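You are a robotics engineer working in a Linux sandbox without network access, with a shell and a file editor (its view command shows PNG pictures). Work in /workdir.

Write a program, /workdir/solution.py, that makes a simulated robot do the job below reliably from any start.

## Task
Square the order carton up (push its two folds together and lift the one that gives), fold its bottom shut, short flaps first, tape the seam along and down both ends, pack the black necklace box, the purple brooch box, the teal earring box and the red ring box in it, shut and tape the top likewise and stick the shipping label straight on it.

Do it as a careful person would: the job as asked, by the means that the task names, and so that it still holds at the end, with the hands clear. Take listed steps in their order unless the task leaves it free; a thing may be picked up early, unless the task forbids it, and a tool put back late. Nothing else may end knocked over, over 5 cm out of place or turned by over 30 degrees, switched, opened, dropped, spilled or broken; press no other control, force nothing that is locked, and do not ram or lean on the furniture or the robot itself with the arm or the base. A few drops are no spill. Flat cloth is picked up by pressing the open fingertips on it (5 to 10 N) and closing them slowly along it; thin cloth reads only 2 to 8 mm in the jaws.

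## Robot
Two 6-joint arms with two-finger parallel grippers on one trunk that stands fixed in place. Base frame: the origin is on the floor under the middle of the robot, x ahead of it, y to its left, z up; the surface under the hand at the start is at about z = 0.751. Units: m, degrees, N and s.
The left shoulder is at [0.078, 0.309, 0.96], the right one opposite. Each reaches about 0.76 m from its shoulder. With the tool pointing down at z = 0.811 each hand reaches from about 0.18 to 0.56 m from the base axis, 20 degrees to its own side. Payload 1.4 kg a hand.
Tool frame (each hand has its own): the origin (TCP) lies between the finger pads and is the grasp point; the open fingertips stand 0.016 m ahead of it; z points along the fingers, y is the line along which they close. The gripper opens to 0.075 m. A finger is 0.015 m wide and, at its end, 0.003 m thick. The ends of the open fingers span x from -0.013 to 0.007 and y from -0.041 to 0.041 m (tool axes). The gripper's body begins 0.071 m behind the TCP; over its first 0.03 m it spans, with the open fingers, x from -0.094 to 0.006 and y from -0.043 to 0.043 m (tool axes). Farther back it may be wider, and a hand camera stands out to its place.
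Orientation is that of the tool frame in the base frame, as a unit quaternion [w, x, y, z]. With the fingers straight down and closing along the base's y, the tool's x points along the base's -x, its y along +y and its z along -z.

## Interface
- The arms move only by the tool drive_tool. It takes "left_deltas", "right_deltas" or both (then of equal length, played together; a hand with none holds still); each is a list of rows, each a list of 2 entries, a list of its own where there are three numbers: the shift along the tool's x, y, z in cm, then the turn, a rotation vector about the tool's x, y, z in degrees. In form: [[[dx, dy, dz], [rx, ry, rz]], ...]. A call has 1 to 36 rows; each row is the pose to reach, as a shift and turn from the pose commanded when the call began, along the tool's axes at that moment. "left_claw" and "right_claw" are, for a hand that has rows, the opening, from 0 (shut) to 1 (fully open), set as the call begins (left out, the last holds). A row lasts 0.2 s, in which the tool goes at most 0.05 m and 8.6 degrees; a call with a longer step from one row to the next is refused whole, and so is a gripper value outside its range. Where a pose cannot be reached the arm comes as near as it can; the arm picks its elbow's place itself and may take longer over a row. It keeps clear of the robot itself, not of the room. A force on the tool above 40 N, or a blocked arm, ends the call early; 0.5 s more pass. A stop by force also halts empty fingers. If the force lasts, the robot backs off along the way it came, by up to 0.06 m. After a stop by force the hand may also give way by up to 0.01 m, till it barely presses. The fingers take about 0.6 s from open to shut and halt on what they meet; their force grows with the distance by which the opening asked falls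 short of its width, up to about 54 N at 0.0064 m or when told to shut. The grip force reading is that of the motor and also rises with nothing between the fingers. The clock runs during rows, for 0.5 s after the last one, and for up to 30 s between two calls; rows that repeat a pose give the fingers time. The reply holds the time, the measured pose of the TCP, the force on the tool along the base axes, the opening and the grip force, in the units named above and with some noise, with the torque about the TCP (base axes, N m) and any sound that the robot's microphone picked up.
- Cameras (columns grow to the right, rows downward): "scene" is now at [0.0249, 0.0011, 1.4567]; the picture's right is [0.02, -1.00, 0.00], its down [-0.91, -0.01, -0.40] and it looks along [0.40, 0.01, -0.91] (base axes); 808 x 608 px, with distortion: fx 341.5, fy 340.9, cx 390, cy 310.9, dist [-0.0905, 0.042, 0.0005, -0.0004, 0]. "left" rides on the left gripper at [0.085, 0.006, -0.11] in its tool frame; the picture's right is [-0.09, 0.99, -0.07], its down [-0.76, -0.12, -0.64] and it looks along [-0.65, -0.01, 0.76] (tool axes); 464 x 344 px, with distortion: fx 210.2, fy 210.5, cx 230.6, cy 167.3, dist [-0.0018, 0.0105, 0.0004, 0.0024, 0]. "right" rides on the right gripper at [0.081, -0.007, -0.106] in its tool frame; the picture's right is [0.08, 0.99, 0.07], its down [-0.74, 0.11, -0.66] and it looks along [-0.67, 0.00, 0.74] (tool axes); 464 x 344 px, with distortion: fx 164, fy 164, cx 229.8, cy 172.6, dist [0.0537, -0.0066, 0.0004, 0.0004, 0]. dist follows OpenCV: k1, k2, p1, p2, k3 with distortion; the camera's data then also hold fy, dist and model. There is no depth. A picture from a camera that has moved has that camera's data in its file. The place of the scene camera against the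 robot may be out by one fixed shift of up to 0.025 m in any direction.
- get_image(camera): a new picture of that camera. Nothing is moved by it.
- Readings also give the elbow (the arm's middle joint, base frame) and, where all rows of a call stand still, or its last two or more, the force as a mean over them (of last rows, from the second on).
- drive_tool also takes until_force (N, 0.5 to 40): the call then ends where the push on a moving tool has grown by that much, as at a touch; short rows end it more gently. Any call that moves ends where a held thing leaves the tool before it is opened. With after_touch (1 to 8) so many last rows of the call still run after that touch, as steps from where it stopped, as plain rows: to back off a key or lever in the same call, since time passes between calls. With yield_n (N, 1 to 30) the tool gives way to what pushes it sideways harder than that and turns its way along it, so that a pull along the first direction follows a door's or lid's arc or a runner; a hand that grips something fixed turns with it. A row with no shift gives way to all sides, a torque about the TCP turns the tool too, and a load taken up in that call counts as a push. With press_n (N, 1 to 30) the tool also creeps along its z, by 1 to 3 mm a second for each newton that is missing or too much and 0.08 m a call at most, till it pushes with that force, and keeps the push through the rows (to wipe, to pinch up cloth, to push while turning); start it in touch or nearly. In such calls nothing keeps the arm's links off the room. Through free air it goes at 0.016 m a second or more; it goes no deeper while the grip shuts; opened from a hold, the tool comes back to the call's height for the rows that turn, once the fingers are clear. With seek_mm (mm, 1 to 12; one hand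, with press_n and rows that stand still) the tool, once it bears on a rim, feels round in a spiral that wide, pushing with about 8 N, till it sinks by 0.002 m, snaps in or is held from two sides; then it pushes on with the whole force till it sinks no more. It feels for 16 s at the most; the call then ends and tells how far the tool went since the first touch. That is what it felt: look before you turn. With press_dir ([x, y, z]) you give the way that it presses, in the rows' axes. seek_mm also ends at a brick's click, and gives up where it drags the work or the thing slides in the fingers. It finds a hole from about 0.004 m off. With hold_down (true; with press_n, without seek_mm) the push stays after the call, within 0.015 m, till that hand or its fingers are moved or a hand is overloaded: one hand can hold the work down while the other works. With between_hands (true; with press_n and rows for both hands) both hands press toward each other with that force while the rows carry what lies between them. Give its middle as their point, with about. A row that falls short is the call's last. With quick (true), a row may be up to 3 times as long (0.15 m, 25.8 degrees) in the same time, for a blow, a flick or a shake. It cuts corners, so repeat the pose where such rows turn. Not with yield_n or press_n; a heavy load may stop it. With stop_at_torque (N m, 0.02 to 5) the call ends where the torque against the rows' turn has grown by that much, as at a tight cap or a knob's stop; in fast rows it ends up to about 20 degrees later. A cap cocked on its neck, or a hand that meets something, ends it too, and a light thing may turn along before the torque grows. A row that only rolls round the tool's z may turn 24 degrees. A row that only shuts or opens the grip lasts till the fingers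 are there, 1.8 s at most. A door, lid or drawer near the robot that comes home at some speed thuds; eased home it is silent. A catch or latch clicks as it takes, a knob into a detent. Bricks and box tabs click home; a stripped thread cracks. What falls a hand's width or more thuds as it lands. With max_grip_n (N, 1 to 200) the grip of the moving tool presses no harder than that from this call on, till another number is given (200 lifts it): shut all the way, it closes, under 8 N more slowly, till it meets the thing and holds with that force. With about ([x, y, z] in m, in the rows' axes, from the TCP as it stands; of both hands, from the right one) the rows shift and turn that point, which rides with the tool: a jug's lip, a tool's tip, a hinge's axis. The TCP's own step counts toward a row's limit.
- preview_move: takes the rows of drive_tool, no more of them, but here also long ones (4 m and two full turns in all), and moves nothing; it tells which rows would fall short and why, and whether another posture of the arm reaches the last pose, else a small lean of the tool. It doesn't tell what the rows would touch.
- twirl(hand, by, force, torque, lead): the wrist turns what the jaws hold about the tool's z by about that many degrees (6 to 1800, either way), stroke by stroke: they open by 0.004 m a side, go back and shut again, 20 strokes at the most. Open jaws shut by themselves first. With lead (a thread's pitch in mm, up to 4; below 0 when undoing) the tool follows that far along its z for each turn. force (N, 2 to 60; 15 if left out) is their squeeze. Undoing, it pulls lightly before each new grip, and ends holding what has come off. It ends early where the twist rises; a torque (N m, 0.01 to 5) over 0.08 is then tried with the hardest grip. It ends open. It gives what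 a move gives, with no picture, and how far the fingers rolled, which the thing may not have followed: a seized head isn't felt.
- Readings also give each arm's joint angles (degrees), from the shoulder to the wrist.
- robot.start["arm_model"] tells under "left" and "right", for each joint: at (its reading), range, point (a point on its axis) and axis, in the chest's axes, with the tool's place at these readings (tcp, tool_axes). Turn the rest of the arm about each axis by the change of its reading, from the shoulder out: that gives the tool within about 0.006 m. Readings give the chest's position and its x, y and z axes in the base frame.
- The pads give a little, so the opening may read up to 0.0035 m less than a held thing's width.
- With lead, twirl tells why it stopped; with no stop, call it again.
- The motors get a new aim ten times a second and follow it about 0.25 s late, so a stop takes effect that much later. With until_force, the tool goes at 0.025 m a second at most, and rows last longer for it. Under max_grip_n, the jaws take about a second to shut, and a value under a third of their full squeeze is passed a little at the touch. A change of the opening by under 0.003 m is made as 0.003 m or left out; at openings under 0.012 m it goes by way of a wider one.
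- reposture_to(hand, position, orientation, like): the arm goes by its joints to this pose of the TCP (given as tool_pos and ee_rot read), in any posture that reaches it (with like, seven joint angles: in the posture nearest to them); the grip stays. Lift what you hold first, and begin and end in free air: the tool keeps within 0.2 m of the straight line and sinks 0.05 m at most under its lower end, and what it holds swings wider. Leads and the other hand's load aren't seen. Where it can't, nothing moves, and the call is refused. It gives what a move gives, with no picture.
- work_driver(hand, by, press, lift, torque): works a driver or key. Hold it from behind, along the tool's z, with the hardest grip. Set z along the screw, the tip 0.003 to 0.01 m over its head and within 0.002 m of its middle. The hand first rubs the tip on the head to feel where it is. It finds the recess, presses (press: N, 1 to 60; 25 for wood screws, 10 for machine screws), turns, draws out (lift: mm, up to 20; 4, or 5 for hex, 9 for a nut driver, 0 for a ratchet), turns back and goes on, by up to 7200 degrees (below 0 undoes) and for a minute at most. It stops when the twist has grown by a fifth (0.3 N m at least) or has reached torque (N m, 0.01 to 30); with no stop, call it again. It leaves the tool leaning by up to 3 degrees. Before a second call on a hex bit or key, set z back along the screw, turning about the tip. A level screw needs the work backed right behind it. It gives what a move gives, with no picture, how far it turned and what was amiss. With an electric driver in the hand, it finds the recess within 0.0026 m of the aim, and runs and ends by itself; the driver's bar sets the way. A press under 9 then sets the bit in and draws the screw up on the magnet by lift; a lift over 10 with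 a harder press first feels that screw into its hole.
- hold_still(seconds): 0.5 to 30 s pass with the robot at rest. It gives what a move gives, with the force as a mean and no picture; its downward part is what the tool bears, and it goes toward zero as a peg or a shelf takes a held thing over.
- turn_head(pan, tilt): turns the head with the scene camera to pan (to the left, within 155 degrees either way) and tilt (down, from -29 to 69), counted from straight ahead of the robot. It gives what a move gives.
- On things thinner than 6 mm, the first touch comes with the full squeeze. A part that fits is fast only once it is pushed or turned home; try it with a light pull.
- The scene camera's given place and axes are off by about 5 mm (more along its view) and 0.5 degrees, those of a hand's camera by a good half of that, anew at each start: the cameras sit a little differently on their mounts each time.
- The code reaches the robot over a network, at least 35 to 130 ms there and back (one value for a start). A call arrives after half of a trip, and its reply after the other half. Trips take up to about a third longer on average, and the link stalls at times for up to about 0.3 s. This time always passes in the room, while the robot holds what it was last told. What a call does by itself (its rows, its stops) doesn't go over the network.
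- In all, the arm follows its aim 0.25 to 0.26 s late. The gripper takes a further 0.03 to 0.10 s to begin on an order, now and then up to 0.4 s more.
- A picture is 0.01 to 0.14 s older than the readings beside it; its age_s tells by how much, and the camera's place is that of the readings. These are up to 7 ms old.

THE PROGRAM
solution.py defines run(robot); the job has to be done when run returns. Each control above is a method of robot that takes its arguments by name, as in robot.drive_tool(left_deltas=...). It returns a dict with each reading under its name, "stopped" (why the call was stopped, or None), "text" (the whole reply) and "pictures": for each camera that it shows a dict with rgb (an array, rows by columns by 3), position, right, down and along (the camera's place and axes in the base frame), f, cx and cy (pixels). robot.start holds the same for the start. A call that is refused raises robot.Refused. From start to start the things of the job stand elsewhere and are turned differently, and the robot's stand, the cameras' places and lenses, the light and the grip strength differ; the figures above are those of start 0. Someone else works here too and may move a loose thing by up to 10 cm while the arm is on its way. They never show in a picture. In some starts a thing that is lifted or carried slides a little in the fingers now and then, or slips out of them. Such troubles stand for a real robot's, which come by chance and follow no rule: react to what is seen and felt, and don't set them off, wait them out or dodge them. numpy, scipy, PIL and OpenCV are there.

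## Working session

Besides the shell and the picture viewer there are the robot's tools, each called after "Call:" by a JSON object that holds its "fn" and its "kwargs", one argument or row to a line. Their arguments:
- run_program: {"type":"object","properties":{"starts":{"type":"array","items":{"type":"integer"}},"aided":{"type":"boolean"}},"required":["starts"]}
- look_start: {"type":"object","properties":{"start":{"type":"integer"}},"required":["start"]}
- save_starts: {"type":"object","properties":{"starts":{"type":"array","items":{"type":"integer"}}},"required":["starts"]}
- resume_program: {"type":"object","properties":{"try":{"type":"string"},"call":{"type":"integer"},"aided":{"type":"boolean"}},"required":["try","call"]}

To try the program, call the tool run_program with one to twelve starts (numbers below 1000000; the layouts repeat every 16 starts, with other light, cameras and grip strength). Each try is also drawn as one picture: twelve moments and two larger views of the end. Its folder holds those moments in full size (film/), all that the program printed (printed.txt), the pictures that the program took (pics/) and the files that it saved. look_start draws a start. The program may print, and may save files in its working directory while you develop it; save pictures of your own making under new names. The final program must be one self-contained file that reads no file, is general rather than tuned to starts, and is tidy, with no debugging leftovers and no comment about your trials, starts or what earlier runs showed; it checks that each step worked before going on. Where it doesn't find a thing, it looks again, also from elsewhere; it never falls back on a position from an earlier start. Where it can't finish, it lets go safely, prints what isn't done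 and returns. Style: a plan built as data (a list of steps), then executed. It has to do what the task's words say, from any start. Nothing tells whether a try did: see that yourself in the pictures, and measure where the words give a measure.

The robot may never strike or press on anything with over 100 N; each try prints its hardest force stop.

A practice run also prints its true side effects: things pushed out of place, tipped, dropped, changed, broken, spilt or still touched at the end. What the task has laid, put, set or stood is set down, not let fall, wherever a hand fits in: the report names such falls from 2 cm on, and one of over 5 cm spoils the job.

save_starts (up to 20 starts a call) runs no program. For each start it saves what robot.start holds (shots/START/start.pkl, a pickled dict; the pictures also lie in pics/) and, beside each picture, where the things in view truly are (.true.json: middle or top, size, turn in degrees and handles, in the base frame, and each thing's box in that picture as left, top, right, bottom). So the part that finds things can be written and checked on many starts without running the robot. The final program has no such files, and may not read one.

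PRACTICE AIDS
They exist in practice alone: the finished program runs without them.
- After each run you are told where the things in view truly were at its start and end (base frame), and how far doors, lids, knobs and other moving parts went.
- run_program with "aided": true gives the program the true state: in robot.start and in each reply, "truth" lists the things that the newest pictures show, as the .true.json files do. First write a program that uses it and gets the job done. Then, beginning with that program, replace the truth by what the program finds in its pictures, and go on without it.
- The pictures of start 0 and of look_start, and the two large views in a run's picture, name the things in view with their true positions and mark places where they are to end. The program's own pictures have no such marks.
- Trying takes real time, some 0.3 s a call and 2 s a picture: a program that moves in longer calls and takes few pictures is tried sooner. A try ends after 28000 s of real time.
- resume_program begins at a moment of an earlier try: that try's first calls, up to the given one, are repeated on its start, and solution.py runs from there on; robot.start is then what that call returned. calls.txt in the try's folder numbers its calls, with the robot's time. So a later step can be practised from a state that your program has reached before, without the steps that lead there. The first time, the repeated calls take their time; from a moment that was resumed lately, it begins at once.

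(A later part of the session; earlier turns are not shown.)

```bash
cd /workdir && cat dev/drive.py dev/truesight.py dev/dbg.py mk.sh lg
```

```text
def enc(v):
    if isinstance(v, (Block, Carton, Gun)): return ('$', type(v).__name__, v.__dict__)
    return {k: enc(w) for k, w in v.items()} if isinstance(v, dict) else v
def dec(v):
    if isinstance(v, tuple) and len(v) == 3 and isinstance(v[0], str) and v[0] == '$':
        o = object.__new__(globals()[v[1]]); o.__dict__.update(v[2]); return o
    return {k: dec(w) for k, w in v.items()} if isinstance(v, dict) else v
def mark(job, name, at=None):
    checkpoint(job.rig, name, z0=job.room.level, at=at, job=enc({k: v for k, v in job.__dict__.items() if k not in ('rig', 'arm', 'room')}), room={k: v for k, v in job.room.__dict__.items() if k != 'rig'})
def resumed(robot, run, n, base=None):
    g, ex = restore(robot, run, n, base); job = Job(g.robot); job.rig = g; job.arm = g.arm
    if 'job' not in ex: furnish(job, ex['z0'], ex['points']); return job, (1, 0)
    job.__dict__.update(dec(ex['job'])); job.room = Room(g, ex['z0']); job.room.__dict__.update(ex['room'])
    return job, ex['at']
WATCH = {}
def watch(job):
    play = job.rig.play
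    def low(k, v):
        if v < WATCH.get(k, (9e9,))[0]:
            f = sys._getframe(2)
            while f.f_code.co_name in ('line', 'swing', 'move', 'go', 'bear', 'park', 'roll', 'lay', 'lift', 'carry', 'fold'): f = f.f_back
            WATCH[k] = v, f.f_lineno
    def watched(paths, *a, **k):
        room = job.room; n = max(map(len, paths.values()))
        for i in range(n - 1, -1, -2):
            q = {h: paths[h][min(i, len(paths[h]) - 1)] if h in paths else job.arm[h].want for h in HANDS}; balls = {h: room.balls(h, q[h]) for h in HANDS}
            low('arms', 1000 * min(room.between(link_balls(job.arm[h].kin, q[h]), balls[other_hand(h)]) for h in HANDS))
            for h in paths:
                A = job.arm[h]; low(h[0] + 'm', 2.5 * A.margin(A.true_pose(q[h], 0))); b = balls[h]
                for name, t in room.things.items():
                    if name not in ('carton', 'table') and distances(A.true_pose(q[h], 0)[0][None], np.array(t))[0] > 0.012: low(h[0] + '>' + name[:5], 1000 * (distances(b[:, :3], np.array(t)) - b[:, 3]).min())
        return play(paths, *a, **k)
    job.rig.play = watched
def watched(limit=9):
    s = ' '.join('%s%.0f@%d' % (k, v / (2.5 if k[1:] == 'm' else 1), n) for k, (v, n) in WATCH.items() if v < limit); WATCH.clear(); return s
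def drive(job, at=(0, 0), until=(99, 0), tries=1):
    import traceback
    for k, (what, actions) in enumerate(PLAN):
        for job.tries in range(tries if k >= at[0] else 0):
            try:
                for i, action in enumerate(actions):
                    if (k, i) < at and not job.tries: continue
                    if (k, i) >= until: return
                    name = getattr(action, 'func', action).__name__; t = time.process_time(); log('>>', k, i, name); action(job)
                    if w := watched(): log('   WATCH', w)
                    mark(job, '%s %.1f s' % (name, time.process_time() - t), (k, i + 1))
                break
            except (Trouble, job.rig.robot.Refused) as e:
                log('TROUBLE', name, e, [f.lineno for f in traceback.extract_tb(e.__traceback__)][1:3], traceback.extract_tb(e.__traceback__)[1].line[:90]); print('TROUBLE', name, e) if _LOG else None
                if _LOG: job.rig.look('scene')
                if job.tries == tries - 1: return
                let_go(job); see_carton(job); see_gun(job)
    log('ALL DONE'); print('ALL DONE') if _LOG else None
def run(robot):
    if hasattr(type(robot), 'DRY') and not RESUME:
        n = int(sys.argv[1]) % 16 if len(sys.argv) > 1 else 3; job, at = resumed(robot, (60 + n // 8, 16 + n), 42)
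    elif RESUME: job, at = resumed(robot, *RESUME)
    else: job, at = Job(Counted(robot)), (0, 0); note_truth(robot.start)
    if is_dry(job): watch(job)
    drive(job, AT or at, UNTIL, TRIES)
    if not is_dry(job):
        log('>> end'); let_go(job); job.rig.swing(both(np.array([-100., -20, 60, 0, 0, 0])))
    bye(job.rig)
RESUME, AT, UNTIL, TRIES = None, None, (99, 0), 1

def is_dry(job): return hasattr(type(getattr(job.rig.robot, '_r', job.rig.robot)), 'DRY')
def t_carton(job):
    c = true_carton(job.rig, 'bottom')
    if c.R[2, 2] < -0.7: c = true_carton(job.rig, 'top')
    if c.R[2, 2] > 0.7 and job.carton and c.R[:, 0] @ job.carton.R[:, 0] < 0: c = Carton(c.p, c.R @ turn(Z, 180), c.skew, c.flaps[:, [2, 3, 0, 1]])
    return c
def t_block(name, size, dyaw=90):
    t = TRUTH[name]; return Block(np.array(t['centre']) + OFF, turn(Z, t['yaw'] + dyaw), size)
def see_carton(job, **k):
    job.rig.look('scene')
    if is_dry(job) and job.carton: return job.carton
    c = t_carton(job)
    log('  carton', c.p, '%.1f' % bearing(c.R[:, 0]), 'up %.2f' % c.R[2, 2], c.skew, c.flaps[0], c.flaps[1])
    return job.expect(c)
def see_gun(job):
    job.rig.look('right'); job.gun = true_gun(); job.room.things['gun'] = job.gun.blocks(); return job.gun
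_shg = see_held_gun
def see_held_gun(job):
    if not is_dry(job): return _shg(job)
    job.held = Gun(-GUN_GRASP[1].T @ GUN_GRASP[0], GUN_GRASP[1].T); return job.held
def see_box(job, name, hand='scene'):
    job.rig.look(hand)
    return job.boxes[name] if is_dry(job) else job.note(name, t_block(name, BOXES[name]))
def is_packed(job, name):
    job.rig.look('right'); t = TRUTH[name]; d = (np.array(t['centre']) + OFF - job.carton.p) @ job.carton.R
    log('  packed', name, _i(1000 * d), 'yaw %.0f' % ((t['yaw'] + 180 - bearing(job.carton.R[:, 0])) % 180 - 90), t['tilt'])
    return (np.abs(d) < [0.1, 0.07, 0.04]).all()
def see_label(job):
    job.rig.look('left'); return job.note('label', t_block('shipping label', LABEL))
def see_held_label(job, tip, way):
    job.rig.look('scene')
    if is_dry(job): return tip + way * 0.088, bearing(way)
    t = TRUTH['shipping label']; yaw = (t['yaw'] + 90 - bearing(way) + 90) % 180 - 90 + bearing(way)
    return np.array(t['centre']) + OFF + turn(Z, yaw) @ turn(Y, t['tilt']) @ X * 0.057, yaw
def furnish(job, z0, points):
    job.room = Room(job.rig, z0); job.boxes = {}
    for name in BOXES: job.note(name, t_block(name, BOXES[name]))
    label = job.note('label', t_block('shipping label', LABEL)); way = label.R[:, 0] * np.sign(label.R[0, 0])
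    f = job.note('feeder', Block(label.p + 0.026 * way - 0.0375 * Z, label.R, FEEDER))
    job.room.things['back'] = [backdrop(points)]
    job.gun = job.gun_home = true_gun(); job.room.things['gun'] = job.gun.blocks()
    job.expect(t_carton(job))
def look_around(job):
    views, points = survey(job.rig); furnish(job, table_height(points), points); job.park()

import os, pickle, time, json
np.set_printoptions(precision=3, suppress=True, linewidth=200)
_LOG = open('log.txt', 'w') if '/runs/' in os.getcwd() else None
_CALLS = []
TRUTH = {}
_N = [0, 0]
def log(*a):
    print(*a, file=_LOG, flush=True)
FRESH = []
def note_truth(reply):
    if sum('flap' in t['name'] for t in reply.get('truth') or []) >= 2: FRESH[:] = reply['truth']
    for t in reply.get('truth') or []:
        TRUTH[t['name']] = t
_LAST = {}
def carton_state(reply):
    s = []
    for t in reply.get('truth') or []:
        n = t['name']
        if n in ('order carton back wall', 'order carton right wall') and any(o['name'] == 'order carton left wall' for o in reply['truth']): continue
        if 'now' in t: w = '%s=%s' % (''.join(w[0] for w in n.split()[2:]) if 'back' not in n else 'k' + ''.join(w[0] for w in n.split()[3:]), ('%.1f' if 1 < abs(t['now']) < 4 else '%.0f') % t['now']); w = w.replace('=-0', '=0')
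        elif n == 'order carton': w = 'C%s y%g t%g' % (t['centre'], t['yaw'], t['tilt'])
        elif n in ('red tape gun', 'shipping label'): w = '%s%s y%g t%g' % (n.split()[-1], t['centre'], t['yaw'], t['tilt'])
        else: continue
        if _LAST.get(n, w.split('=')[0] + '=0') != w: s.append(w.replace(', ', ','))
        _LAST[n] = w
    return ' '.join(sorted(s))
class Counted:
    def __init__(s, robot, n0=0): s._r = robot; s.start = robot.start; s.Refused = robot.Refused; _N[0] = n0
    def __getattr__(s, k):
        f = getattr(s._r, k)
        def g(**kw):
            _N[0] += 1
            return f(**kw)
        return g
def _i(v): return '[' + ' '.join('%d' % round(x) for x in v) + ']'
def after_call(rig, call, reply):
    if not _LOG: return
    note_truth(reply)
    _CALLS.append(dict(n=_N[0], call=call, reply={k: v for k, v in reply.items() if k != 'pictures'}, arms={h: dict(a.__dict__, kin=None) for h, a in rig.arm.items()}))
    with open('calls.pkl', 'ab') as f: pickle.dump(_CALLS[-1], f)
    s = '#%d t=%.0f' % (_N[0], reply['clock'])
    for h, a in rig.arm.items():
        if h + '_deltas' in call:
            s += ' %s%s e%s f%s g%.1f' % (h[0], _i(1000 * a.pose[0]), _i(1000 * (a.pose[0] - a.aim[0])), _i(a.felt), 1000 * a.gap)
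    extra = [l for l in reply['text'].split('\n') if not l.startswith(('left_', 'right_', 'clock', 'chest', 'head pan', 'left joints', 'right joints'))]
    log(s, ' / '.join(extra), carton_state(reply))
def after_look(rig, view, reply):
    if not _LOG: return
    note_truth(reply)
    name = '%03d%s' % (_N[0], view.camera[0])
    cv2.imwrite(name + '.png', np.ascontiguousarray(view.rgb[..., ::-1]))
    pickle.dump(dict(view=dict(view.__dict__, rgb=None), truth=reply.get('truth'), arms={h: dict(a.__dict__, kin=None) for h, a in rig.arm.items()}), open(name + '.pkl', 'wb'))
    log('PIC', name, carton_state(reply))
def checkpoint(rig, name, **extra):
    if not _LOG: return
    pickle.dump(dict(n=_N[0], mount=rig.mount, seat=rig.seat, arms={h: dict(a.__dict__, kin=None) for h, a in rig.arm.items()}, truth=TRUTH, extra=extra), open('ck%d.pk' % _N[0], 'wb'))
    log('CHECKPOINT', name, _N[0])
def rdir(run):
    import glob
    return '/workdir/runs/%03d_start%d' % run if isinstance(run, tuple) else glob.glob('/workdir/runs/%03d_*' % run)[0]
def restore(robot, run, n, base=None):
    import glob
    f = glob.glob(rdir(run) + '/ck%d.pk' % n)
    if not f and not base: base = run, max(k for k in (int(os.path.basename(f)[2:-3]) for f in glob.glob(rdir(run) + '/ck*.pk')) if k < n)
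    d = pickle.load(open(f[0] if f else rdir(base[0]) + '/ck%d.pk' % base[1], 'rb'))
    if not f:
        f = open(rdir(run) + '/calls.pkl', 'rb')
        while True:
            c = pickle.load(f); d['truth'].update({t['name']: t for t in c['reply'].get('truth') or []})
            if c['n'] == n: d['arms'] = c['arms']; break
    r = Counted(robot, n)
    if 'left_joint angles' not in r.start: r.start = r.hold_still(seconds=0.5)
    rig = Rig(r); rig.seat = d['seat']; rig.mount = d['mount']; TRUTH.update(d['truth'])
    for h, a in rig.arm.items(): a.__dict__.update({k: v for k, v in d['arms'][h].items() if k != 'kin'})
    if hasattr(type(robot), 'DRY'): robot.adopt(rig, d['truth'])
    return rig, d['extra']
DOWN = frame(-Z, -X)
def lean(hand, p, pitch, roll=0):
    """tool leaning out in the arm's own plane"""
    d = np.array(p)[:2] - Kinematics(hand).base[:2]
    return turn(Z, math.degrees(math.atan2(d[1], d[0]))) @ turn(Y, -pitch) @ DOWN @ turn(Z, roll)
def wall(): return TRUTH['order carton left wall']['now']
OFF = np.array([-.0035, .0005, -.0025])
def folds(z0):
    T = TRUTH
    u = turn(Z, T['order carton']['yaw']) @ X; v = np.cross(Z, u)
    A = np.array(T['order carton']['centre']) + OFF - 0.105 * u; A[2] = z0
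    return A, u, v
def wait(g, s):
    r = g.take(g.robot.hold_still(seconds=s)); note_truth(r); log('wait', s, carton_state(r))
def bye(g):
    g.robot.turn_head(pan=150, tilt=-25)
def vp(arm, eye, target, low=0.8, off=22):
    best = None
    for r in range(0, 360, 10):
        d = np.array(target) - eye
        R = turn(d, r) @ frame(d, x=[0.3, 0.2, 1]) @ turn(Y, off); pose = np.array(eye) - R @ [0.083, 0, -0.108], R
        m = min(arm.margin(pose), 30) - abs(arm.joints(pose)[5]) * 0.05 if arm.margin(pose) > 0 else -99
        if pose[0][2] > low and (best is None or m > best[0]): best = m, pose
    if best[0] < 0: log('VP margin', best[0], eye)
    return best[1]
def piv(n): return np.array(TRUTH['order carton ' + n]['pivot']) + OFF
def axis(n): return unit(TRUTH['order carton ' + n]['axis'])
def true_carton(g, work='bottom'):
    """carton from the truth in the last reply"""
    T = {t['name'][13:]: t for t in FRESH or TRUTH.values() if 'pivot' in t}
    names = ['front', 'right', 'back', 'left']; th = 90
    for n in ('left wall', 'right wall', 'back wall'):
        if 'order carton ' + n in TRUTH and th == 90: th = TRUTH['order carton ' + n]['now'] if n[0] != 'b' else 180 - TRUTH['order carton ' + n]['now']
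    for n in ('left wall', 'right wall', 'back wall'):
        if n in T: th = T[n]['now'] if n[0] != 'b' else 180 - T[n]['now']
    m = Carton([0, 0, 0], np.eye(3), th); a, b, P, Q = [], [], [], []
    for i, s in enumerate(names):
        if s + ' wall' in T: a.append(Z); b.append(T[s + ' wall']['axis'])
        for e, en in enumerate(('bottom', 'top')):
            n = f'{s} {en} flap'
            m.flaps[e, i] = TRUTH.get('order carton ' + n, {'now': 0})['now']
            if n in T: a.append(m.side(i)[1] * (2 * e - 1)); b.append(T[n]['axis']); P.append(m.hinge(i, e)); Q.append(T[n]['pivot'])
    P, Q = np.array(P), np.array(Q)
    R = Rot.align_vectors(np.vstack([b, 10 * (Q - Q.mean(0))]), np.vstack([a, 10 * (P - P.mean(0))]))[0].as_matrix()
    p = Q.mean(0) - R @ P.mean(0) + OFF
    if work == 'bottom': return Carton(p, R, th, m.flaps)
    return Carton(p, R @ turn(X, 180), 180 - th, m.flaps[::-1][:, [2, 1, 0, 3]])
def true_gun():
    t = TRUTH['red tape gun']; R = turn(Z, t['yaw'])
    return Gun(np.array(t['centre']) + OFF + R @ [0.039, 0.008, 0], R)
def true_room(g, z0):
    room = Room(g, z0)
    for n, t in TRUTH.items():
        if 'size' in t and (n.endswith(' box') or 'label' in n): room.things[n] = [block(np.array(t['centre']) + OFF, turn(Z, t.get('yaw', 0)), t['size'])]
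    if 'red tape gun' in TRUTH: room.things['gun'] = true_gun().blocks()
    room.things['back'] = [block([TRUTH['label feeder']['centre'][0] + 0.31, 0, z0 + 0.2], np.eye(3), [0.4, 2, 0.4])]
    return room
def bearing(v): return math.degrees(math.atan2(v[1], v[0]))
def sweep(g, ps, **k): return g.line({h: [p[h] for p in ps] for h in ps[0]}, **{'step': 0.02, **k})
def peek(g, room, h, eye, target):
    A = g.arm[h]; blocks = room.blocks(); other = room.other(h)
    def cost(q):
        if (q < A.kin.LOW + 6).any() or (q > A.kin.HIGH - 6).any() or q[2] < 25: return 1e4
        p, R = A.true_pose(q, 0); e = p + R @ [0.083, 0, -0.108]; d = R @ turn(Y, -25) @ Z
        b = room.balls(h, q); k = min((distances(b[:, :3], blocks) - b[:, 3]).min(), room.between(b, other))
        return np.sum((e - eye) ** 2) / 0.02 ** 2 + np.sum((d - unit(target - e)) ** 2) / 0.08 ** 2 + 300 * max(0, 1 - k / 0.035) ** 2
    q, k = tune(cost, A.USUAL, [40, 30, 35, 50, 50, 70], 16, 60); log('peek', q, k)
    room.go(h, q); g.robot.hold_still(seconds=0.5); return g.look(h)
import sys
VERBOSE = bool(os.environ.get('V'))
_tune, _squeeze, _WHY = tune, Room.squeeze, [None]
def tune(cost, usual, spread, *a, **k):
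    x, c = _tune(cost, usual, spread, *a, **k); _WHY[0] = []
    if c > 0.7: cost(x)
    why, _WHY[0] = _WHY[0], None; f = sys._getframe(1)
    if c > 0.7 and f.f_code.co_name not in ('grasp_to_pass', '<genexpr>') or VERBOSE: log('  tune', f.f_code.co_name, '[' + ' '.join('%.3g' % v if abs(v) < 1 else '%.0f' % v for v in np.round(x, 3)) + ']', '%.1f' % c, ' '.join('%d:%s' % (i, w) for i, w in enumerate(why) if w))
    return x, c
def _why(room, poses, gap, blocks, want=0.02, snug=None):
    c = _squeeze(room, poses, gap, blocks, want, snug)
    if _WHY[0] is not None:
        s, sh = [], []
        for h, pose in poses.items() if c > 0.4 else ():
            m = room.rig.arm[h].margin(pose)
            if m < 9: s.append('%sm%.0f' % (h[0], m))
            if m <= 0: continue
            b = room.balls(h, room.rig.arm[h].joints(pose), gap[h] if isinstance(gap, dict) else gap); sh.append(b)
            d = (distances(b[:, :3], blocks) - b[:, 3]).min()
            if d < 0.7 * want: s.append('%s>%s%.0f' % (h[0], min(room.things, key=lambda n: abs((distances(b[:, :3], np.array(room.things[n])) - b[:, 3]).min() - d))[:5], 1000 * d))
            if snug is not None:
                back = TIP[2] - (b[:, :3] - pose[0]) @ pose[1][:, 2]; e = np.clip(np.abs(back) / 4 - 0.007, -0.005, 0.012) + b[:, 3] - distances(b[:, :3], snug); i = e.argmax()
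                if e[i] > 0.003: s.append('%ssnug%.0f@%.0f' % (h[0], 1000 * (distances(b[i:i + 1, :3], snug)[0] - b[i, 3]), 1000 * back[i]))
        if len(sh) == 2 and room.between(*sh) < 0.018: s.append('arms%.0f' % (1000 * room.between(*sh)))
        _WHY[0].append(','.join(s))
    return c
Room.squeeze = _why
if not _LOG:
    def check(fine, otherwise):
        if not fine: log('  (check:', otherwise + ')')
#!/bin/sh
# ./mk.sh [python line appended] ; env S=sight file list, T=tail lines, D=dry start
cd /workdir/dev; cat $(cat parts.txt) job.py sight_gun.py ${S:-truesight.py} erect.py flaps.py tape.py pack.py label.py main.py drive.py $X > ../solution.py; cd ..; echo "$1" >> solution.py
cd /tmp; [ "$D" = no ] || python3 /workdir/dev/dry.py $D 2>&1 | grep -v "(check\|roller s" | tail -${T:-8} | cut -c1-200
#!/bin/sh
# ./lg run/start from-pattern [lines] [width]
d=$(ls -d /workdir/runs/0*${1%/*}_start${1#*/} | tail -1); sed -n "/^>> ${2:-1 0}/,\$p" $d/log.txt | grep -v "^CHECKPOINT" | sed 's/ *$//; s/  */ /g' | cut -c1-${4:-200} | head -${3:-70}
```

```bash
cd /workdir && cat dev/exp19.py; cat dev/exp17.py | sed -n 1,49p
```

```text
def turn_carton(g, room, c, place, yaw):
    K = np.array([[bearing(c.R[:, 0]), *c.p[:2]], [yaw, *place]])
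    def state(s):
        k = K[0] + s * (K[1] - K[0]); return Carton([*k[1:], c.p[2]], turn(Z, k[0]), c.skew, c.flaps)
    def at(x, s, up=0):
        m = state(s); u = m.R[:, 0]
        return {h: (m.hinge(i) + (FLAP - 0.012 + up) * Z + u * x[2 + k], turn(cross(u, Z), x[k]) @ frame(-Z, x=-u)) for k, (h, i) in enumerate((('left', 2),))}
    blocks = room.blocks(['carton'])
    x, k = tune(lambda x: sum(room.squeeze(at(x, s, 0.04), 0.04, blocks) for s in (0, 1)), [35, 5, -0.02, 0.02], [15, 15, 0.015, 0.015], 4, 15); log('turn', x, k)
    for h in HANDS[:1]: room.go(h, at(x, 0, 0.045)[h], 0.5)
    sweep(g, [at(x, 0)]); g.grip({h: 0 for h in HANDS[:1]})
    sweep(g, [at(x, s, 0.025) for s in np.linspace(0, 1, 7)] + [at(x, 1)]); g.grip({h: 0.3 for h in HANDS[:1]}); sweep(g, [at(x, 1, 0.04)])
def long_flaps(g, room, c):
    u = c.R[:, 0]
    def at(x, a, r=0.05, out=0):
        P = {}
        for k, (h, i) in enumerate((('left', 2), ('right', 0))):
            run, face = c.flap(i, 0, a); n = c.side(i)[2]
            R = turn(cross(Z, n), x[2 + k]) @ turn(Z, x[4 + k]) @ turn(cross(u, Z), x[k]) @ frame(-Z, x=-u)
            P[h] = c.hinge(i) + r * run + (0.004 + out) * face - R @ TIP, R
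        return P
    blocks = room.blocks(['carton'])
    x, k = tune(lambda x: sum(room.squeeze(p, 0.0, blocks) for p in (at(x, 0, 0.09, 0.015), at(x, 90))), [40, 20, 20, 28, -20, 0], [15, 15, 8, 8, 15, 15], 5, 20); log('long', x, k)
    for h in HANDS: room.go(h, at(x, 0, 0.095, 0.015)[h], 0)
    sweep(g, [at(x, 0, 0.05, 0.015), at(x, 0)], claws={h: 0 for h in HANDS})
    for a in (45, 90): sweep(g, [at(x, b) for b in np.linspace(a - 40, a, 5)], push={h: -c.flap(i, 0, a)[1] * (3 + a / 20) for h, i in (('left', 2), ('right', 0))})
    g.look('scene')
    sweep(g, [at(x, b) for b in np.linspace(85, 30, 6)], push={h: 0 * Z for h in HANDS})
    g.line({h: (g.arm[h].aim[0] - 0.04 * g.arm[h].aim[1][:, 2], g.arm[h].aim[1]) for h in HANDS})
def take_gun(g, room, G):
    A = g.arm['right']; local = np.array([-0.078, -0.025, -0.008]), turn(Y, -25) @ frame(-Z, x=X)
    for a in range(0, 35):
        pose = G.at(local[0]), turn(Z, a) @ G.R @ local[1]; above = pose[0] + 0.07 * Z, pose[1]
        if min(A.margin(pose), A.margin(above)) > 3: break
    log('askew', a)
    room.go('right', above, 0.8); g.line({'right': pose}, step=0.015); g.grip({'right': 0}, rows=4)
    A.at = local[1].T @ (G.ROLLER - local[0]); A.weight_at = local[1].T @ ([-0.005, -0.012, 0] - local[0]); A.weight = 4
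    g.line({'right': (pose[0] + 0.12 * Z, pose[1])}, step=0.015)
def short_more(g, c):
    def at(a, r=0.048, out=0):
        P = {}
        for h, i in (('left', 3), ('right', 1)):
            d = c.side(1)[1]; run, face = c.flap(i, 0, a); n = c.side(i)[2]
            R = turn(cross(Z, n), np.interp(a, [90, 140, 170], [14, 3, -8])) @ turn(cross(d, Z), np.interp(a, [0, 140], [20, 12])) @ frame(-Z, x=-d)
            P[h] = c.hinge(i) + r * run + (0.004 + out) * face - 0.012 * d - R @ TIP, R
        return P
    sweep(g, [at(130)], claws={h: 0 for h in HANDS})
    for a, f in ((150, 4), (162, 5), (170, 6), (170, 9)): sweep(g, [at(a)], step=0.005, rest=1, push={h: -c.flap(i, 0, a)[1] * f for h, i in (('left', 3), ('right', 1))})
    sweep(g, [at(150)], push={h: 0 * Z for h in HANDS}); sweep(g, [at(a) for a in (130, 110, 90, 70)])
def run(robot):
    g, ex = restore(robot, 23, 86); z0 = ex['z0']
    short_more(g, true_carton(g))
    g.line({h: (g.arm[h].aim[0] + 0.07 * Z + [-0.03, 0.04 * g.arm[h].kin.side, 0], g.arm[h].aim[1]) for h in HANDS}); g.look('scene')
    room = true_room(g, z0); c = true_carton(g); room.things['carton'] = c.blocks()
    if c.flaps[0, 1] < 80 and not hasattr(type(robot), 'DRY'): return bye(g)
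    room.go('right', np.array([-35., 0, 100, 60, 0, 0])); turn_carton(g, room, c, [0.46, -0.18], -35); g.look('scene'); c = true_carton(g); room.things['carton'] = c.blocks()
    long_flaps(g, room, c); g.look('scene'); c = true_carton(g); room.things['carton'] = c.blocks()
    take_gun(g, room, true_gun()); g.look('scene')
    checkpoint(g, 'gun', z0=z0)
    bye(g)

def bearing(v): return math.degrees(math.atan2(v[1], v[0]))
def set_walls(g, room, c, top, place, yaw):
    def state(th, ang, p): return Carton([*p[:2], c.p[2]], turn(Z, ang - th), th, c.flaps)
    def pose(m, h, x, back=0):
        i = 3 if h == 'left' else 1; d = m.side(1)[1]
        R = turn(cross(d, Z), x[0]) @ frame(-Z, x=-d)
        return m.hinge(i) + (FLAP - 0.012 + back) * Z + d * x[1], R
    blocks = room.blocks(['carton'])
    ang0 = bearing(c.R[:, 0]) + c.skew
    K = [[c.skew, ang0, *c.p[:2]], [90, yaw + 90, *place], [top, yaw + 100, *place]]
    keys = [state(k[0], k[1], k[2:]) for k in K]
    plan = {}
    for h in HANDS:
        r = [tune(lambda x: room.squeeze({h: pose(m, h, x)}, 0.003, blocks) + room.squeeze({h: pose(m, h, x, 0.04)}, 0.05, blocks), [20, 0], [15, 0.0], 3, 10) for m in keys]
        plan[h] = [x for x, _ in r]; log(h, r)
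    def at(s, back=0):
        f = lambda vals: np.array([np.interp(s, [0, 1, 2], v) for v in np.array(vals).T])
        th, ang, px, py = f(K)
        return {h: pose(state(th, ang, [px, py]), h, f(plan[h]), back) for h in HANDS}
    log([round(room.squeeze(at(s), 0.003, blocks), 1) for s in np.linspace(0, 2, 9)])
    for h in HANDS: room.go(h, at(0, 0.045)[h], 0.55)
    def sweep(ss, up):
        ps = [at(s, up) for s in ss]; g.line({h: [p[h] for p in ps] for h in HANDS}, step=0.02)
    sweep([0], 0); g.grip({h: 0 for h in HANDS}); g.look('scene'); sweep(np.linspace(0., 1, 8), 0.012); sweep(np.linspace(1.1, 2, 8), 0.012); g.look('scene'); sweep(np.linspace(2, 1, 8), 0.012)
    sweep([1], 0); g.grip({h: 0.3 for h in HANDS})
    g.line(at(1, 0.04))
def short_flaps(g, room, c):
    def at(a, r=0.055, out=0):
        P = {}
        for h, i in (('left', 3), ('right', 1)):
            d = c.side(1)[1]; run, face = c.flap(i, 0, a); n = c.side(i)[2]
            R = turn(cross(Z, n), np.interp(a, [90, 140], [14, 3])) @ turn(cross(d, Z), np.interp(a, [0, 140], [20, 12])) @ frame(-Z, x=-d)
            P[h] = c.hinge(i) + r * run + (0.003 + out) * face - 0.012 * d - R @ TIP, R
        return P
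    def sweep(angles):
        ps = [at(a) for a in angles]; g.line({h: [p[h] for p in ps] for h in HANDS}, step=0.02)
    g.line({h: [at(0, 0.09, 0.015)[h], at(0, 0.055, 0.015)[h]] for h in HANDS})
    for a in (30, 60, 90): sweep(np.linspace(a - 30, a, 4))
    g.look('scene')
    sweep(np.linspace(90, 10, 6)); sweep(np.linspace(10, 115, 8)); sweep(np.linspace(115, 30, 6)); sweep(np.linspace(30, 145, 10)); g.look('scene'); sweep(np.linspace(145, 50, 8))
def run(robot):
    g, ex = restore(robot, 20, 63); z0 = ex['z0']; g.look('scene')
    room = true_room(g, z0); c = true_carton(g); room.things['carton'] = c.blocks()
    set_walls(g, room, c, 145, [0.39, -0.18], -90)
    g.look('scene'); checkpoint(g, 'square', z0=z0)
    c = true_carton(g)
    if abs(c.skew - 90) < 15: short_flaps(g, room, c)
    bye(g)
```

```bash
cd /workdir && ./lg 63/0 "1 1" 45 190; ./lg 63/5 "2 1" 60 170
```

```text
>> 1 1 open_carton
 tune opening_plan [0.014 25 10 -0.013 58 21 7 -0.083] 0.7 0:r>gun8
#72 t=108 l[453 -33 814] e[-1 -1 1] f[1 0 -1] g0.0
#73 t=110 r[509 -413 817] e[1 2 2] f[0 0 -2] g0.0
PIC 074s
 carton [ 0.466 -0.23 0.755] -82.6 up -0.00 2.0 [0. 0. 0.1 0.4] [0.1 0. 0.1 0. ]
#75 t=112 l[454 -35 776] e[-1 0 0] f[0 0 -1] g0.0 r[508 -413 780] e[0 2 -1] f[0 0 -1] g0.0
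#76 t=113 l[451 -34 767] e[-4 4 4] f[3 -2 -11] g0.0 r[508 -413 765] e[0 2 -1] f[0 0 -1] g0.0
#77 t=114 l[451 -34 767] e[-4 4 4] f[3 -2 -11] g0.0 r[508 -404 764] e[1 -2 -1] f[0 0 -1] g0.0
#78 t=116 l[449 -34 766] e[-6 3 3] f[3 -7 -10] g0.0 r[505 -391 764] e[-1 11 -2] f[-1 5 1] g0.0
#79 t=118 l[447 -35 766] e[-8 0 2] f[4 -15 -8] g0.0 r[505 -389 780] e[-1 5 3] f[-2 16 -1] g0.0 lw=8
#80 t=119 l[447 -35 766] e[-8 0 2] f[4 -15 -8] g0.0 r[505 -387 793] e[0 6 4] f[-2 16 -1] g0.0 lw=13
#81 t=121 l[448 -34 766] e[-7 0 2] f[3 -8 -5] g0.0 r[506 -382 812] e[1 4 2] f[-1 7 -1] g0.0 lw=21
#82 t=122 l[448 -34 766] e[-7 0 2] f[3 -5 -3] g0.0 r[505 -365 847] e[4 -4 -1] f[-1 5 0] g0.0 lw=37
#83 t=124 l[448 -33 767] e[-6 2 -5] f[1 -3 0] g0.0 r[502 -346 866] e[3 -4 2] f[-1 4 -1] g0.0 lw=47
#84 t=126 l[452 -32 765] e[-4 12 -4] f[4 -8 -6] g0.0 r[491 -269 906] e[2 -3 8] f[0 2 -4] g0.0 lw=82
#85 t=131 l[453 -32 768] e[-1 3 -3] f[0 0 0] g0.0 r[503 -376 830] e[0 -1 0] f[0 0 0] g0.0 lw=28
#86 t=132 l[453 -25 810] e[0 0 -1] f[-1 1 2] g0.0 r[503 -385 867] e[-2 0 -3] f[0 0 2] g0.0
#87 t=136 l[322 423 1018] e[1 0 -1] f[0 0 1] g0.0
#88 t=138 r[261 -510 1019] e[1 0 -1] f[0 0 1] g0.0 kw=152
PIC 089s C[0.457,-0.144,0.753] y-83 t0
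 carton [ 0.461 -0.206 0.787] -83.0 up -0.00 28.19999999999999 [0. 0. 0.1 0.4] [0.1 0. 0.1 0. ]
>> 2 0 stand_carton_up
#90 t=144 l[325 -260 830] e[-2 0 0] f[1 -2 -1] g42.3
#91 t=145 l[357 -256 829] e[0 0 -1] f[1 -1 -1] g42.3
#92 t=146 l[354 -252 846] e[1 1 -4] f[-1 2 1] g24.3 C[0.461,-0.144,0.756] y-83 t2 lw=30
#93 t=148 l[351 -251 877] e[1 1 -1] f[-1 1 0] g12.3 C[0.465,-0.146,0.753] y-82 t0 fbf=1 lw=26
#94 t=149 l[349 -249 901] e[1 1 -3] f[-1 2 1] g0.0
#95 t=152 l[464 -184 1019] e[0 0 -2] f[0 0 0] g0.0
#96 t=154 l[464 -184 983] e[0 -1 2] f[1 -1 -1] g0.0
#97 t=154 l[464 -184 978] e[0 0 -3] f[1 0 0] g30.0
#98 t=156 l[460 -177 1026] e[2 1 -1] f[-1 1 1] g30.0
#99 t=160 l[321 424 1020] e[0 0 1] f[0 0 0] g30.0 kw=154
PIC 100s
 carton [ 0.471 -0.21 0.784] -81.5 up -0.00 26.30000000000001 [ 0.7 -0.1 -0.5 0.4] [0.5 0. 0.1 0. ]
TROUBLE stand_carton_up the carton does not stand [1536, 146] check(see_carton(job).R[2, 2] > 0.9, "the carton does not stand")
PIC 101s
>> end
#102 t=161 r[261 -510 1019] e[1 1 -1] f[0 0 1] g0.0
#103 t=162 r[261 -510 1019] e[0 1 -1] f[0 0 1] g15.0
#104 t=163 r[225 -474 1053] e[0 1 -2] f[0 0 1] g15.0
#105 t=164 l[320 423 1020] e[-1 0 1] f[0 0 0] g30.0
#106 t=165 l[320 424 1020] e[-1 1 1] f[0 0 0] g45.0
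#107 t=167 l[276 402 1054] e[0 0 -1] f[0 0 1] g45.0
#108 t=168 r[259 -512 1019] e[-1 -1 -1] f[0 0 0] g15.0
>> 2 1 square_carton
 tune square_carton [55 34 0.37 -0.214 -150 65 43 0.394 -0.228 -99 48 17 0.011 -0] 2.3 0:arms13
#82 t=124 l[334 -142 1018] e[-2 -1 -7] f[1 0 0] g40.0
#83 t=127 r[477 -286 1023] e[-2 -1 -1] f[0 0 0] g40.0
#84 t=128 l[334 -143 982] e[-2 -3 2] f[1 0 -1] g40.0 r[478 -286 979] e[-1 0 0] f[0 0 0] g40.0 C[0.331,-0.21,0.877] y-43 t89
#85 t=129 l[334 -143 982] e[-2 -2 2] f[1 0 -1] g2.2 r[477 -286 978] e[-1 -1 -1] f[0 0 0] g2.2 C[0.332,-0.21,0.877] y-42 t90 ktf=0 lw=38
#86 t=134 l[419 -127 986] e[-3 -3 7] f[0 1 1] g2.2 r[396 -338 988] e[19 -5 8] f[-2 1 -2] g2.2 C[0.322,-0.219,0.896] y-93 t98 kbf=-1.4 lw=83 rbf=-1.5 rtf=1
#87 t=136 l[420 -126 985] e[-2 -2 6] f[0 1 2] g24.1 r[382 -335 981] e[6 -3 2] f[-1 0 -1] g24.1 C[0.293,-0.212,0.877] y-93 t90 kbf=-1.3 lw=80 rbf=-1.3
#88 t=137 l[421 -127 1017] e[-1 -3 -2] f[0 1 1] g24.1 r[377 -333 1018] e[0 0 -1] f[0 0 0] g24.1
#89 t=141 l[320 418 1016] e[-1 -3 -1] f[0 0 -1] g24.1 ktf=1
#90 t=143 r[261 -503 1019] e[1 -1 1] f[0 0 0] g24.1 ftf=1.6 kw=100 rw=80
PIC 091s
 carton [ 0.362 -0.227 0.875] -92.4 up 1.00 80.2 [ 0.3 -1.3 -1.3 -0.2] [1.6 0.9 0.7 0.1]
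 tune square_carton [56 31 0.381 -0.18 -153 64 38 0.358 -0.242 -105 61 10 0.003 -0.013] 0.8
#92 t=150 l[367 -119 1028] e[-2 2 3] f[0 0 0] g40.0
#93 t=151 r[344 -331 1023] e[-1 0 -2] f[0 0 1] g40.0
#94 t=152 l[368 -122 980] e[-1 0 1] f[1 0 0] g40.0 r[345 -331 978] e[0 0 -2] f[0 0 1] g40.0
#95 t=153 l[368 -122 979] e[-1 0 -1] f[0 0 0] g2.2 r[344 -330 977] e[-1 1 -3] f[-1 0 1] g2.2 rbf=-1
#96 t=158 l[389 -143 981] e[0 -3 2] f[0 0 0] g2.2 r[336 -347 985] e[18 -5 6] f[-2 1 -3] g2.2 C[0.292,-0.226,0.889] y-100 t95 kbf=-1.5 lbf=1 lw=84 rbf=-1.2
#97 t=160 l[390 -143 982] e[1 -3 3] f[-1 0 0] g24.1 r[323 -344 983] e[5 -2 4] f[0 0 -3] g24.1 C[0.282,-0.225,0.877] y-99 t90 kbf=-1.3 lw=83 rbf=-1
#98 t=161 l[387 -141 1016] e[-1 0 -4] f[-1 1 1] g24.1 r[318 -343 1019] e[0 -1 0] f[0 0 0] g24.1
#99 t=165 l[322 421 1016] e[1 0 0] f[0 0 0] g24.1 ftf=1.4
#100 t=167 r[259 -502 1016] e[-1 -1 -1] f[0 0 0] g24.1 ktf=1.3 kw=97 rw=83
PIC 101s
 carton [ 0.35 -0.245 0.875] -98.7 up 1.00 82.6 [ 0.3 -1. -1.3 0.8] [1.4 0.9 1.3 0.1]
#102 t=173 l[362 -137 1026] e[-1 1 1] f[1 0 0] g40.0
#103 t=175 r[341 -351 1024] e[-2 2 0] f[0 0 0] g40.0
#104 t=176 l[360 -141 980] e[-3 -2 0] f[1 0 -1] g40.0 r[343 -352 980] e[0 1 0] f[0 0 0] g40.0
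#105 t=177 l[361 -140 980] e[-2 -2 1] f[1 0 -1] g2.2 r[342 -353 979] e[-1 0 -1] f[0 0 0] g2.2 C[0.282,-0.226,0.877] y-99 t90 lbf=0 lw=82 rbf=0
#106 t=183 l[428 -152 984] e[1 -8 5] f[0 1 0] g2.2 r[441 -364 996] e[8 -6 16] f[2 0 -3] g2.2 C[0.381,-0.261,0.881] y-90 t80 kbf=-1.4 lbf=1.6 lw=88 rbf=-2.1
#107 t=184 l[427 -150 982] e[0 -6 3] f[0 1 0] g24.1 r[436 -362 986] e[3 -4 7] f[1 0 -2] g24.1 C[0.383,-0.254,0.877] y-87 t90 kbf=-1.3 lbf=3.5 lw=87 rbf=-1.3
#108 t=185 l[426 -145 1015] e[-1 -1 -5] f[0 0 0] g24.1 r[432 -360 1019] e[-1 -2 0] f[0 0 0] g24.1
#109 t=190 l[322 421 1016] e[0 0 0] f[0 0 0] g24.1
#110 t=192 r[262 -501 1019] e[2 1 1] f[0 0 -1] g24.1 kw=93 rw=87
PIC 111s
 carton [ 0.453 -0.253 0.874] -86.7 up 1.00 87.0 [ 0.3 -1.3 -1.3 3.5] [1.4 0.9 1.3 0.1]
>> 2 2 place_carton
 by left 0 1 [65. 0. 1.1] 0.0
#112 t=197 l[376 -255 1024] e[-4 -2 0] f[0 2 1] g40.0
#113 t=198 l[377 -255 985] e[-3 -1 3] f[0 0 0] g40.0
#114 t=199 l[377 -255 983] e[-3 -1 1] f[0 1 0] g2.2 C[0.379,-0.254,0.877] y-87 t89
#115 t=202 l[366 -293 982] e[-2 1 1] f[1 -1 0] g2.2 C[0.368,-0.292,0.877] y-59 t90 fbf=-1 ftf=1.3 lw=85
#116 t=203 l[366 -293 983] e[-2 1 1] f[1 -1 0] g24.8
#117 t=204 l[369 -295 1026] e[1 -2 2] f[1 -2 -1] g24.8
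#118 t=209 l[322 420 1017] e[1 -1 0] f[0 0 0] g24.8
PIC 119s
 carton [ 0.431 -0.259 0.874] -59.2 up 1.00 85.2 [-1. -1.3 -1.3 3.5] [1.3 0.9 1.3 0.1]
>> 2 3 check_square
>> 3 0 place_carton
>> 3 1 fold_short_flaps
#120 t=215 l[360 -136 1012] e[-1 3 -1] f[0 0 0] g0.0 ktf=1.4
#121 t=217 r[452 -388 1019] e[-2 3 0] f[-1 0 1] g0.0
#122 t=218 l[368 -151 979] e[0 1 -2] f[0 0 0] g0.0 r[448 -377 988] e[0 1 1] f[0 0 0] g0.0 C[0.367,-0.29,0.877] y-59 t90 lw=84 rbf=0
#123 t=222 l[375 -176 870] e[-13 21 -30] f[0 0 -1] g0.0 r[448 -336 908] e[10 -10 4] f[0 -1 -3] g0.0 C[0.376,-0.272,0.877] y-3 t90 fbf=-2.7 ftf=0 kbf=-1.4 lbf=4 lw=22 rbf=
#124 t=222 l[385 -197 898] e[-6 7 -12] f[0 0 1] g0.0 r[438 -325 910] e[2 -3 -1] f[0 1 0] g0.0 C[0.371,-0.286,0.877] y9 t90 fbf=-1.8 kbf=0 lbf=2.9 lw=17 rbf=1
#125 t=224 l[361 -139 1013] e[1 0 0] f[-1 1 1] g0.0 r[454 -390 1019] e[-1 1 0] f[0 0 1] g0.0 C[0.382,-0.314,0.877] y27 t90 fbf=-1 kbf=1 ktf=1 lbf=3.4 lw=48
#126 t=228 l[324 420 1015] e[3 -1 -2] f[0 0 1] g0.0
#127 t=230 r[261 -503 1017] e[1 -1 -1] f[0 0 1] g0.0
PIC 128s
 carton [ 0.397 -0.242 0.874] 26.9 up 1.00 48.0 [-1. 0.6 0.9 3.4] [-0.2 0.9 0.6 0.1]
```

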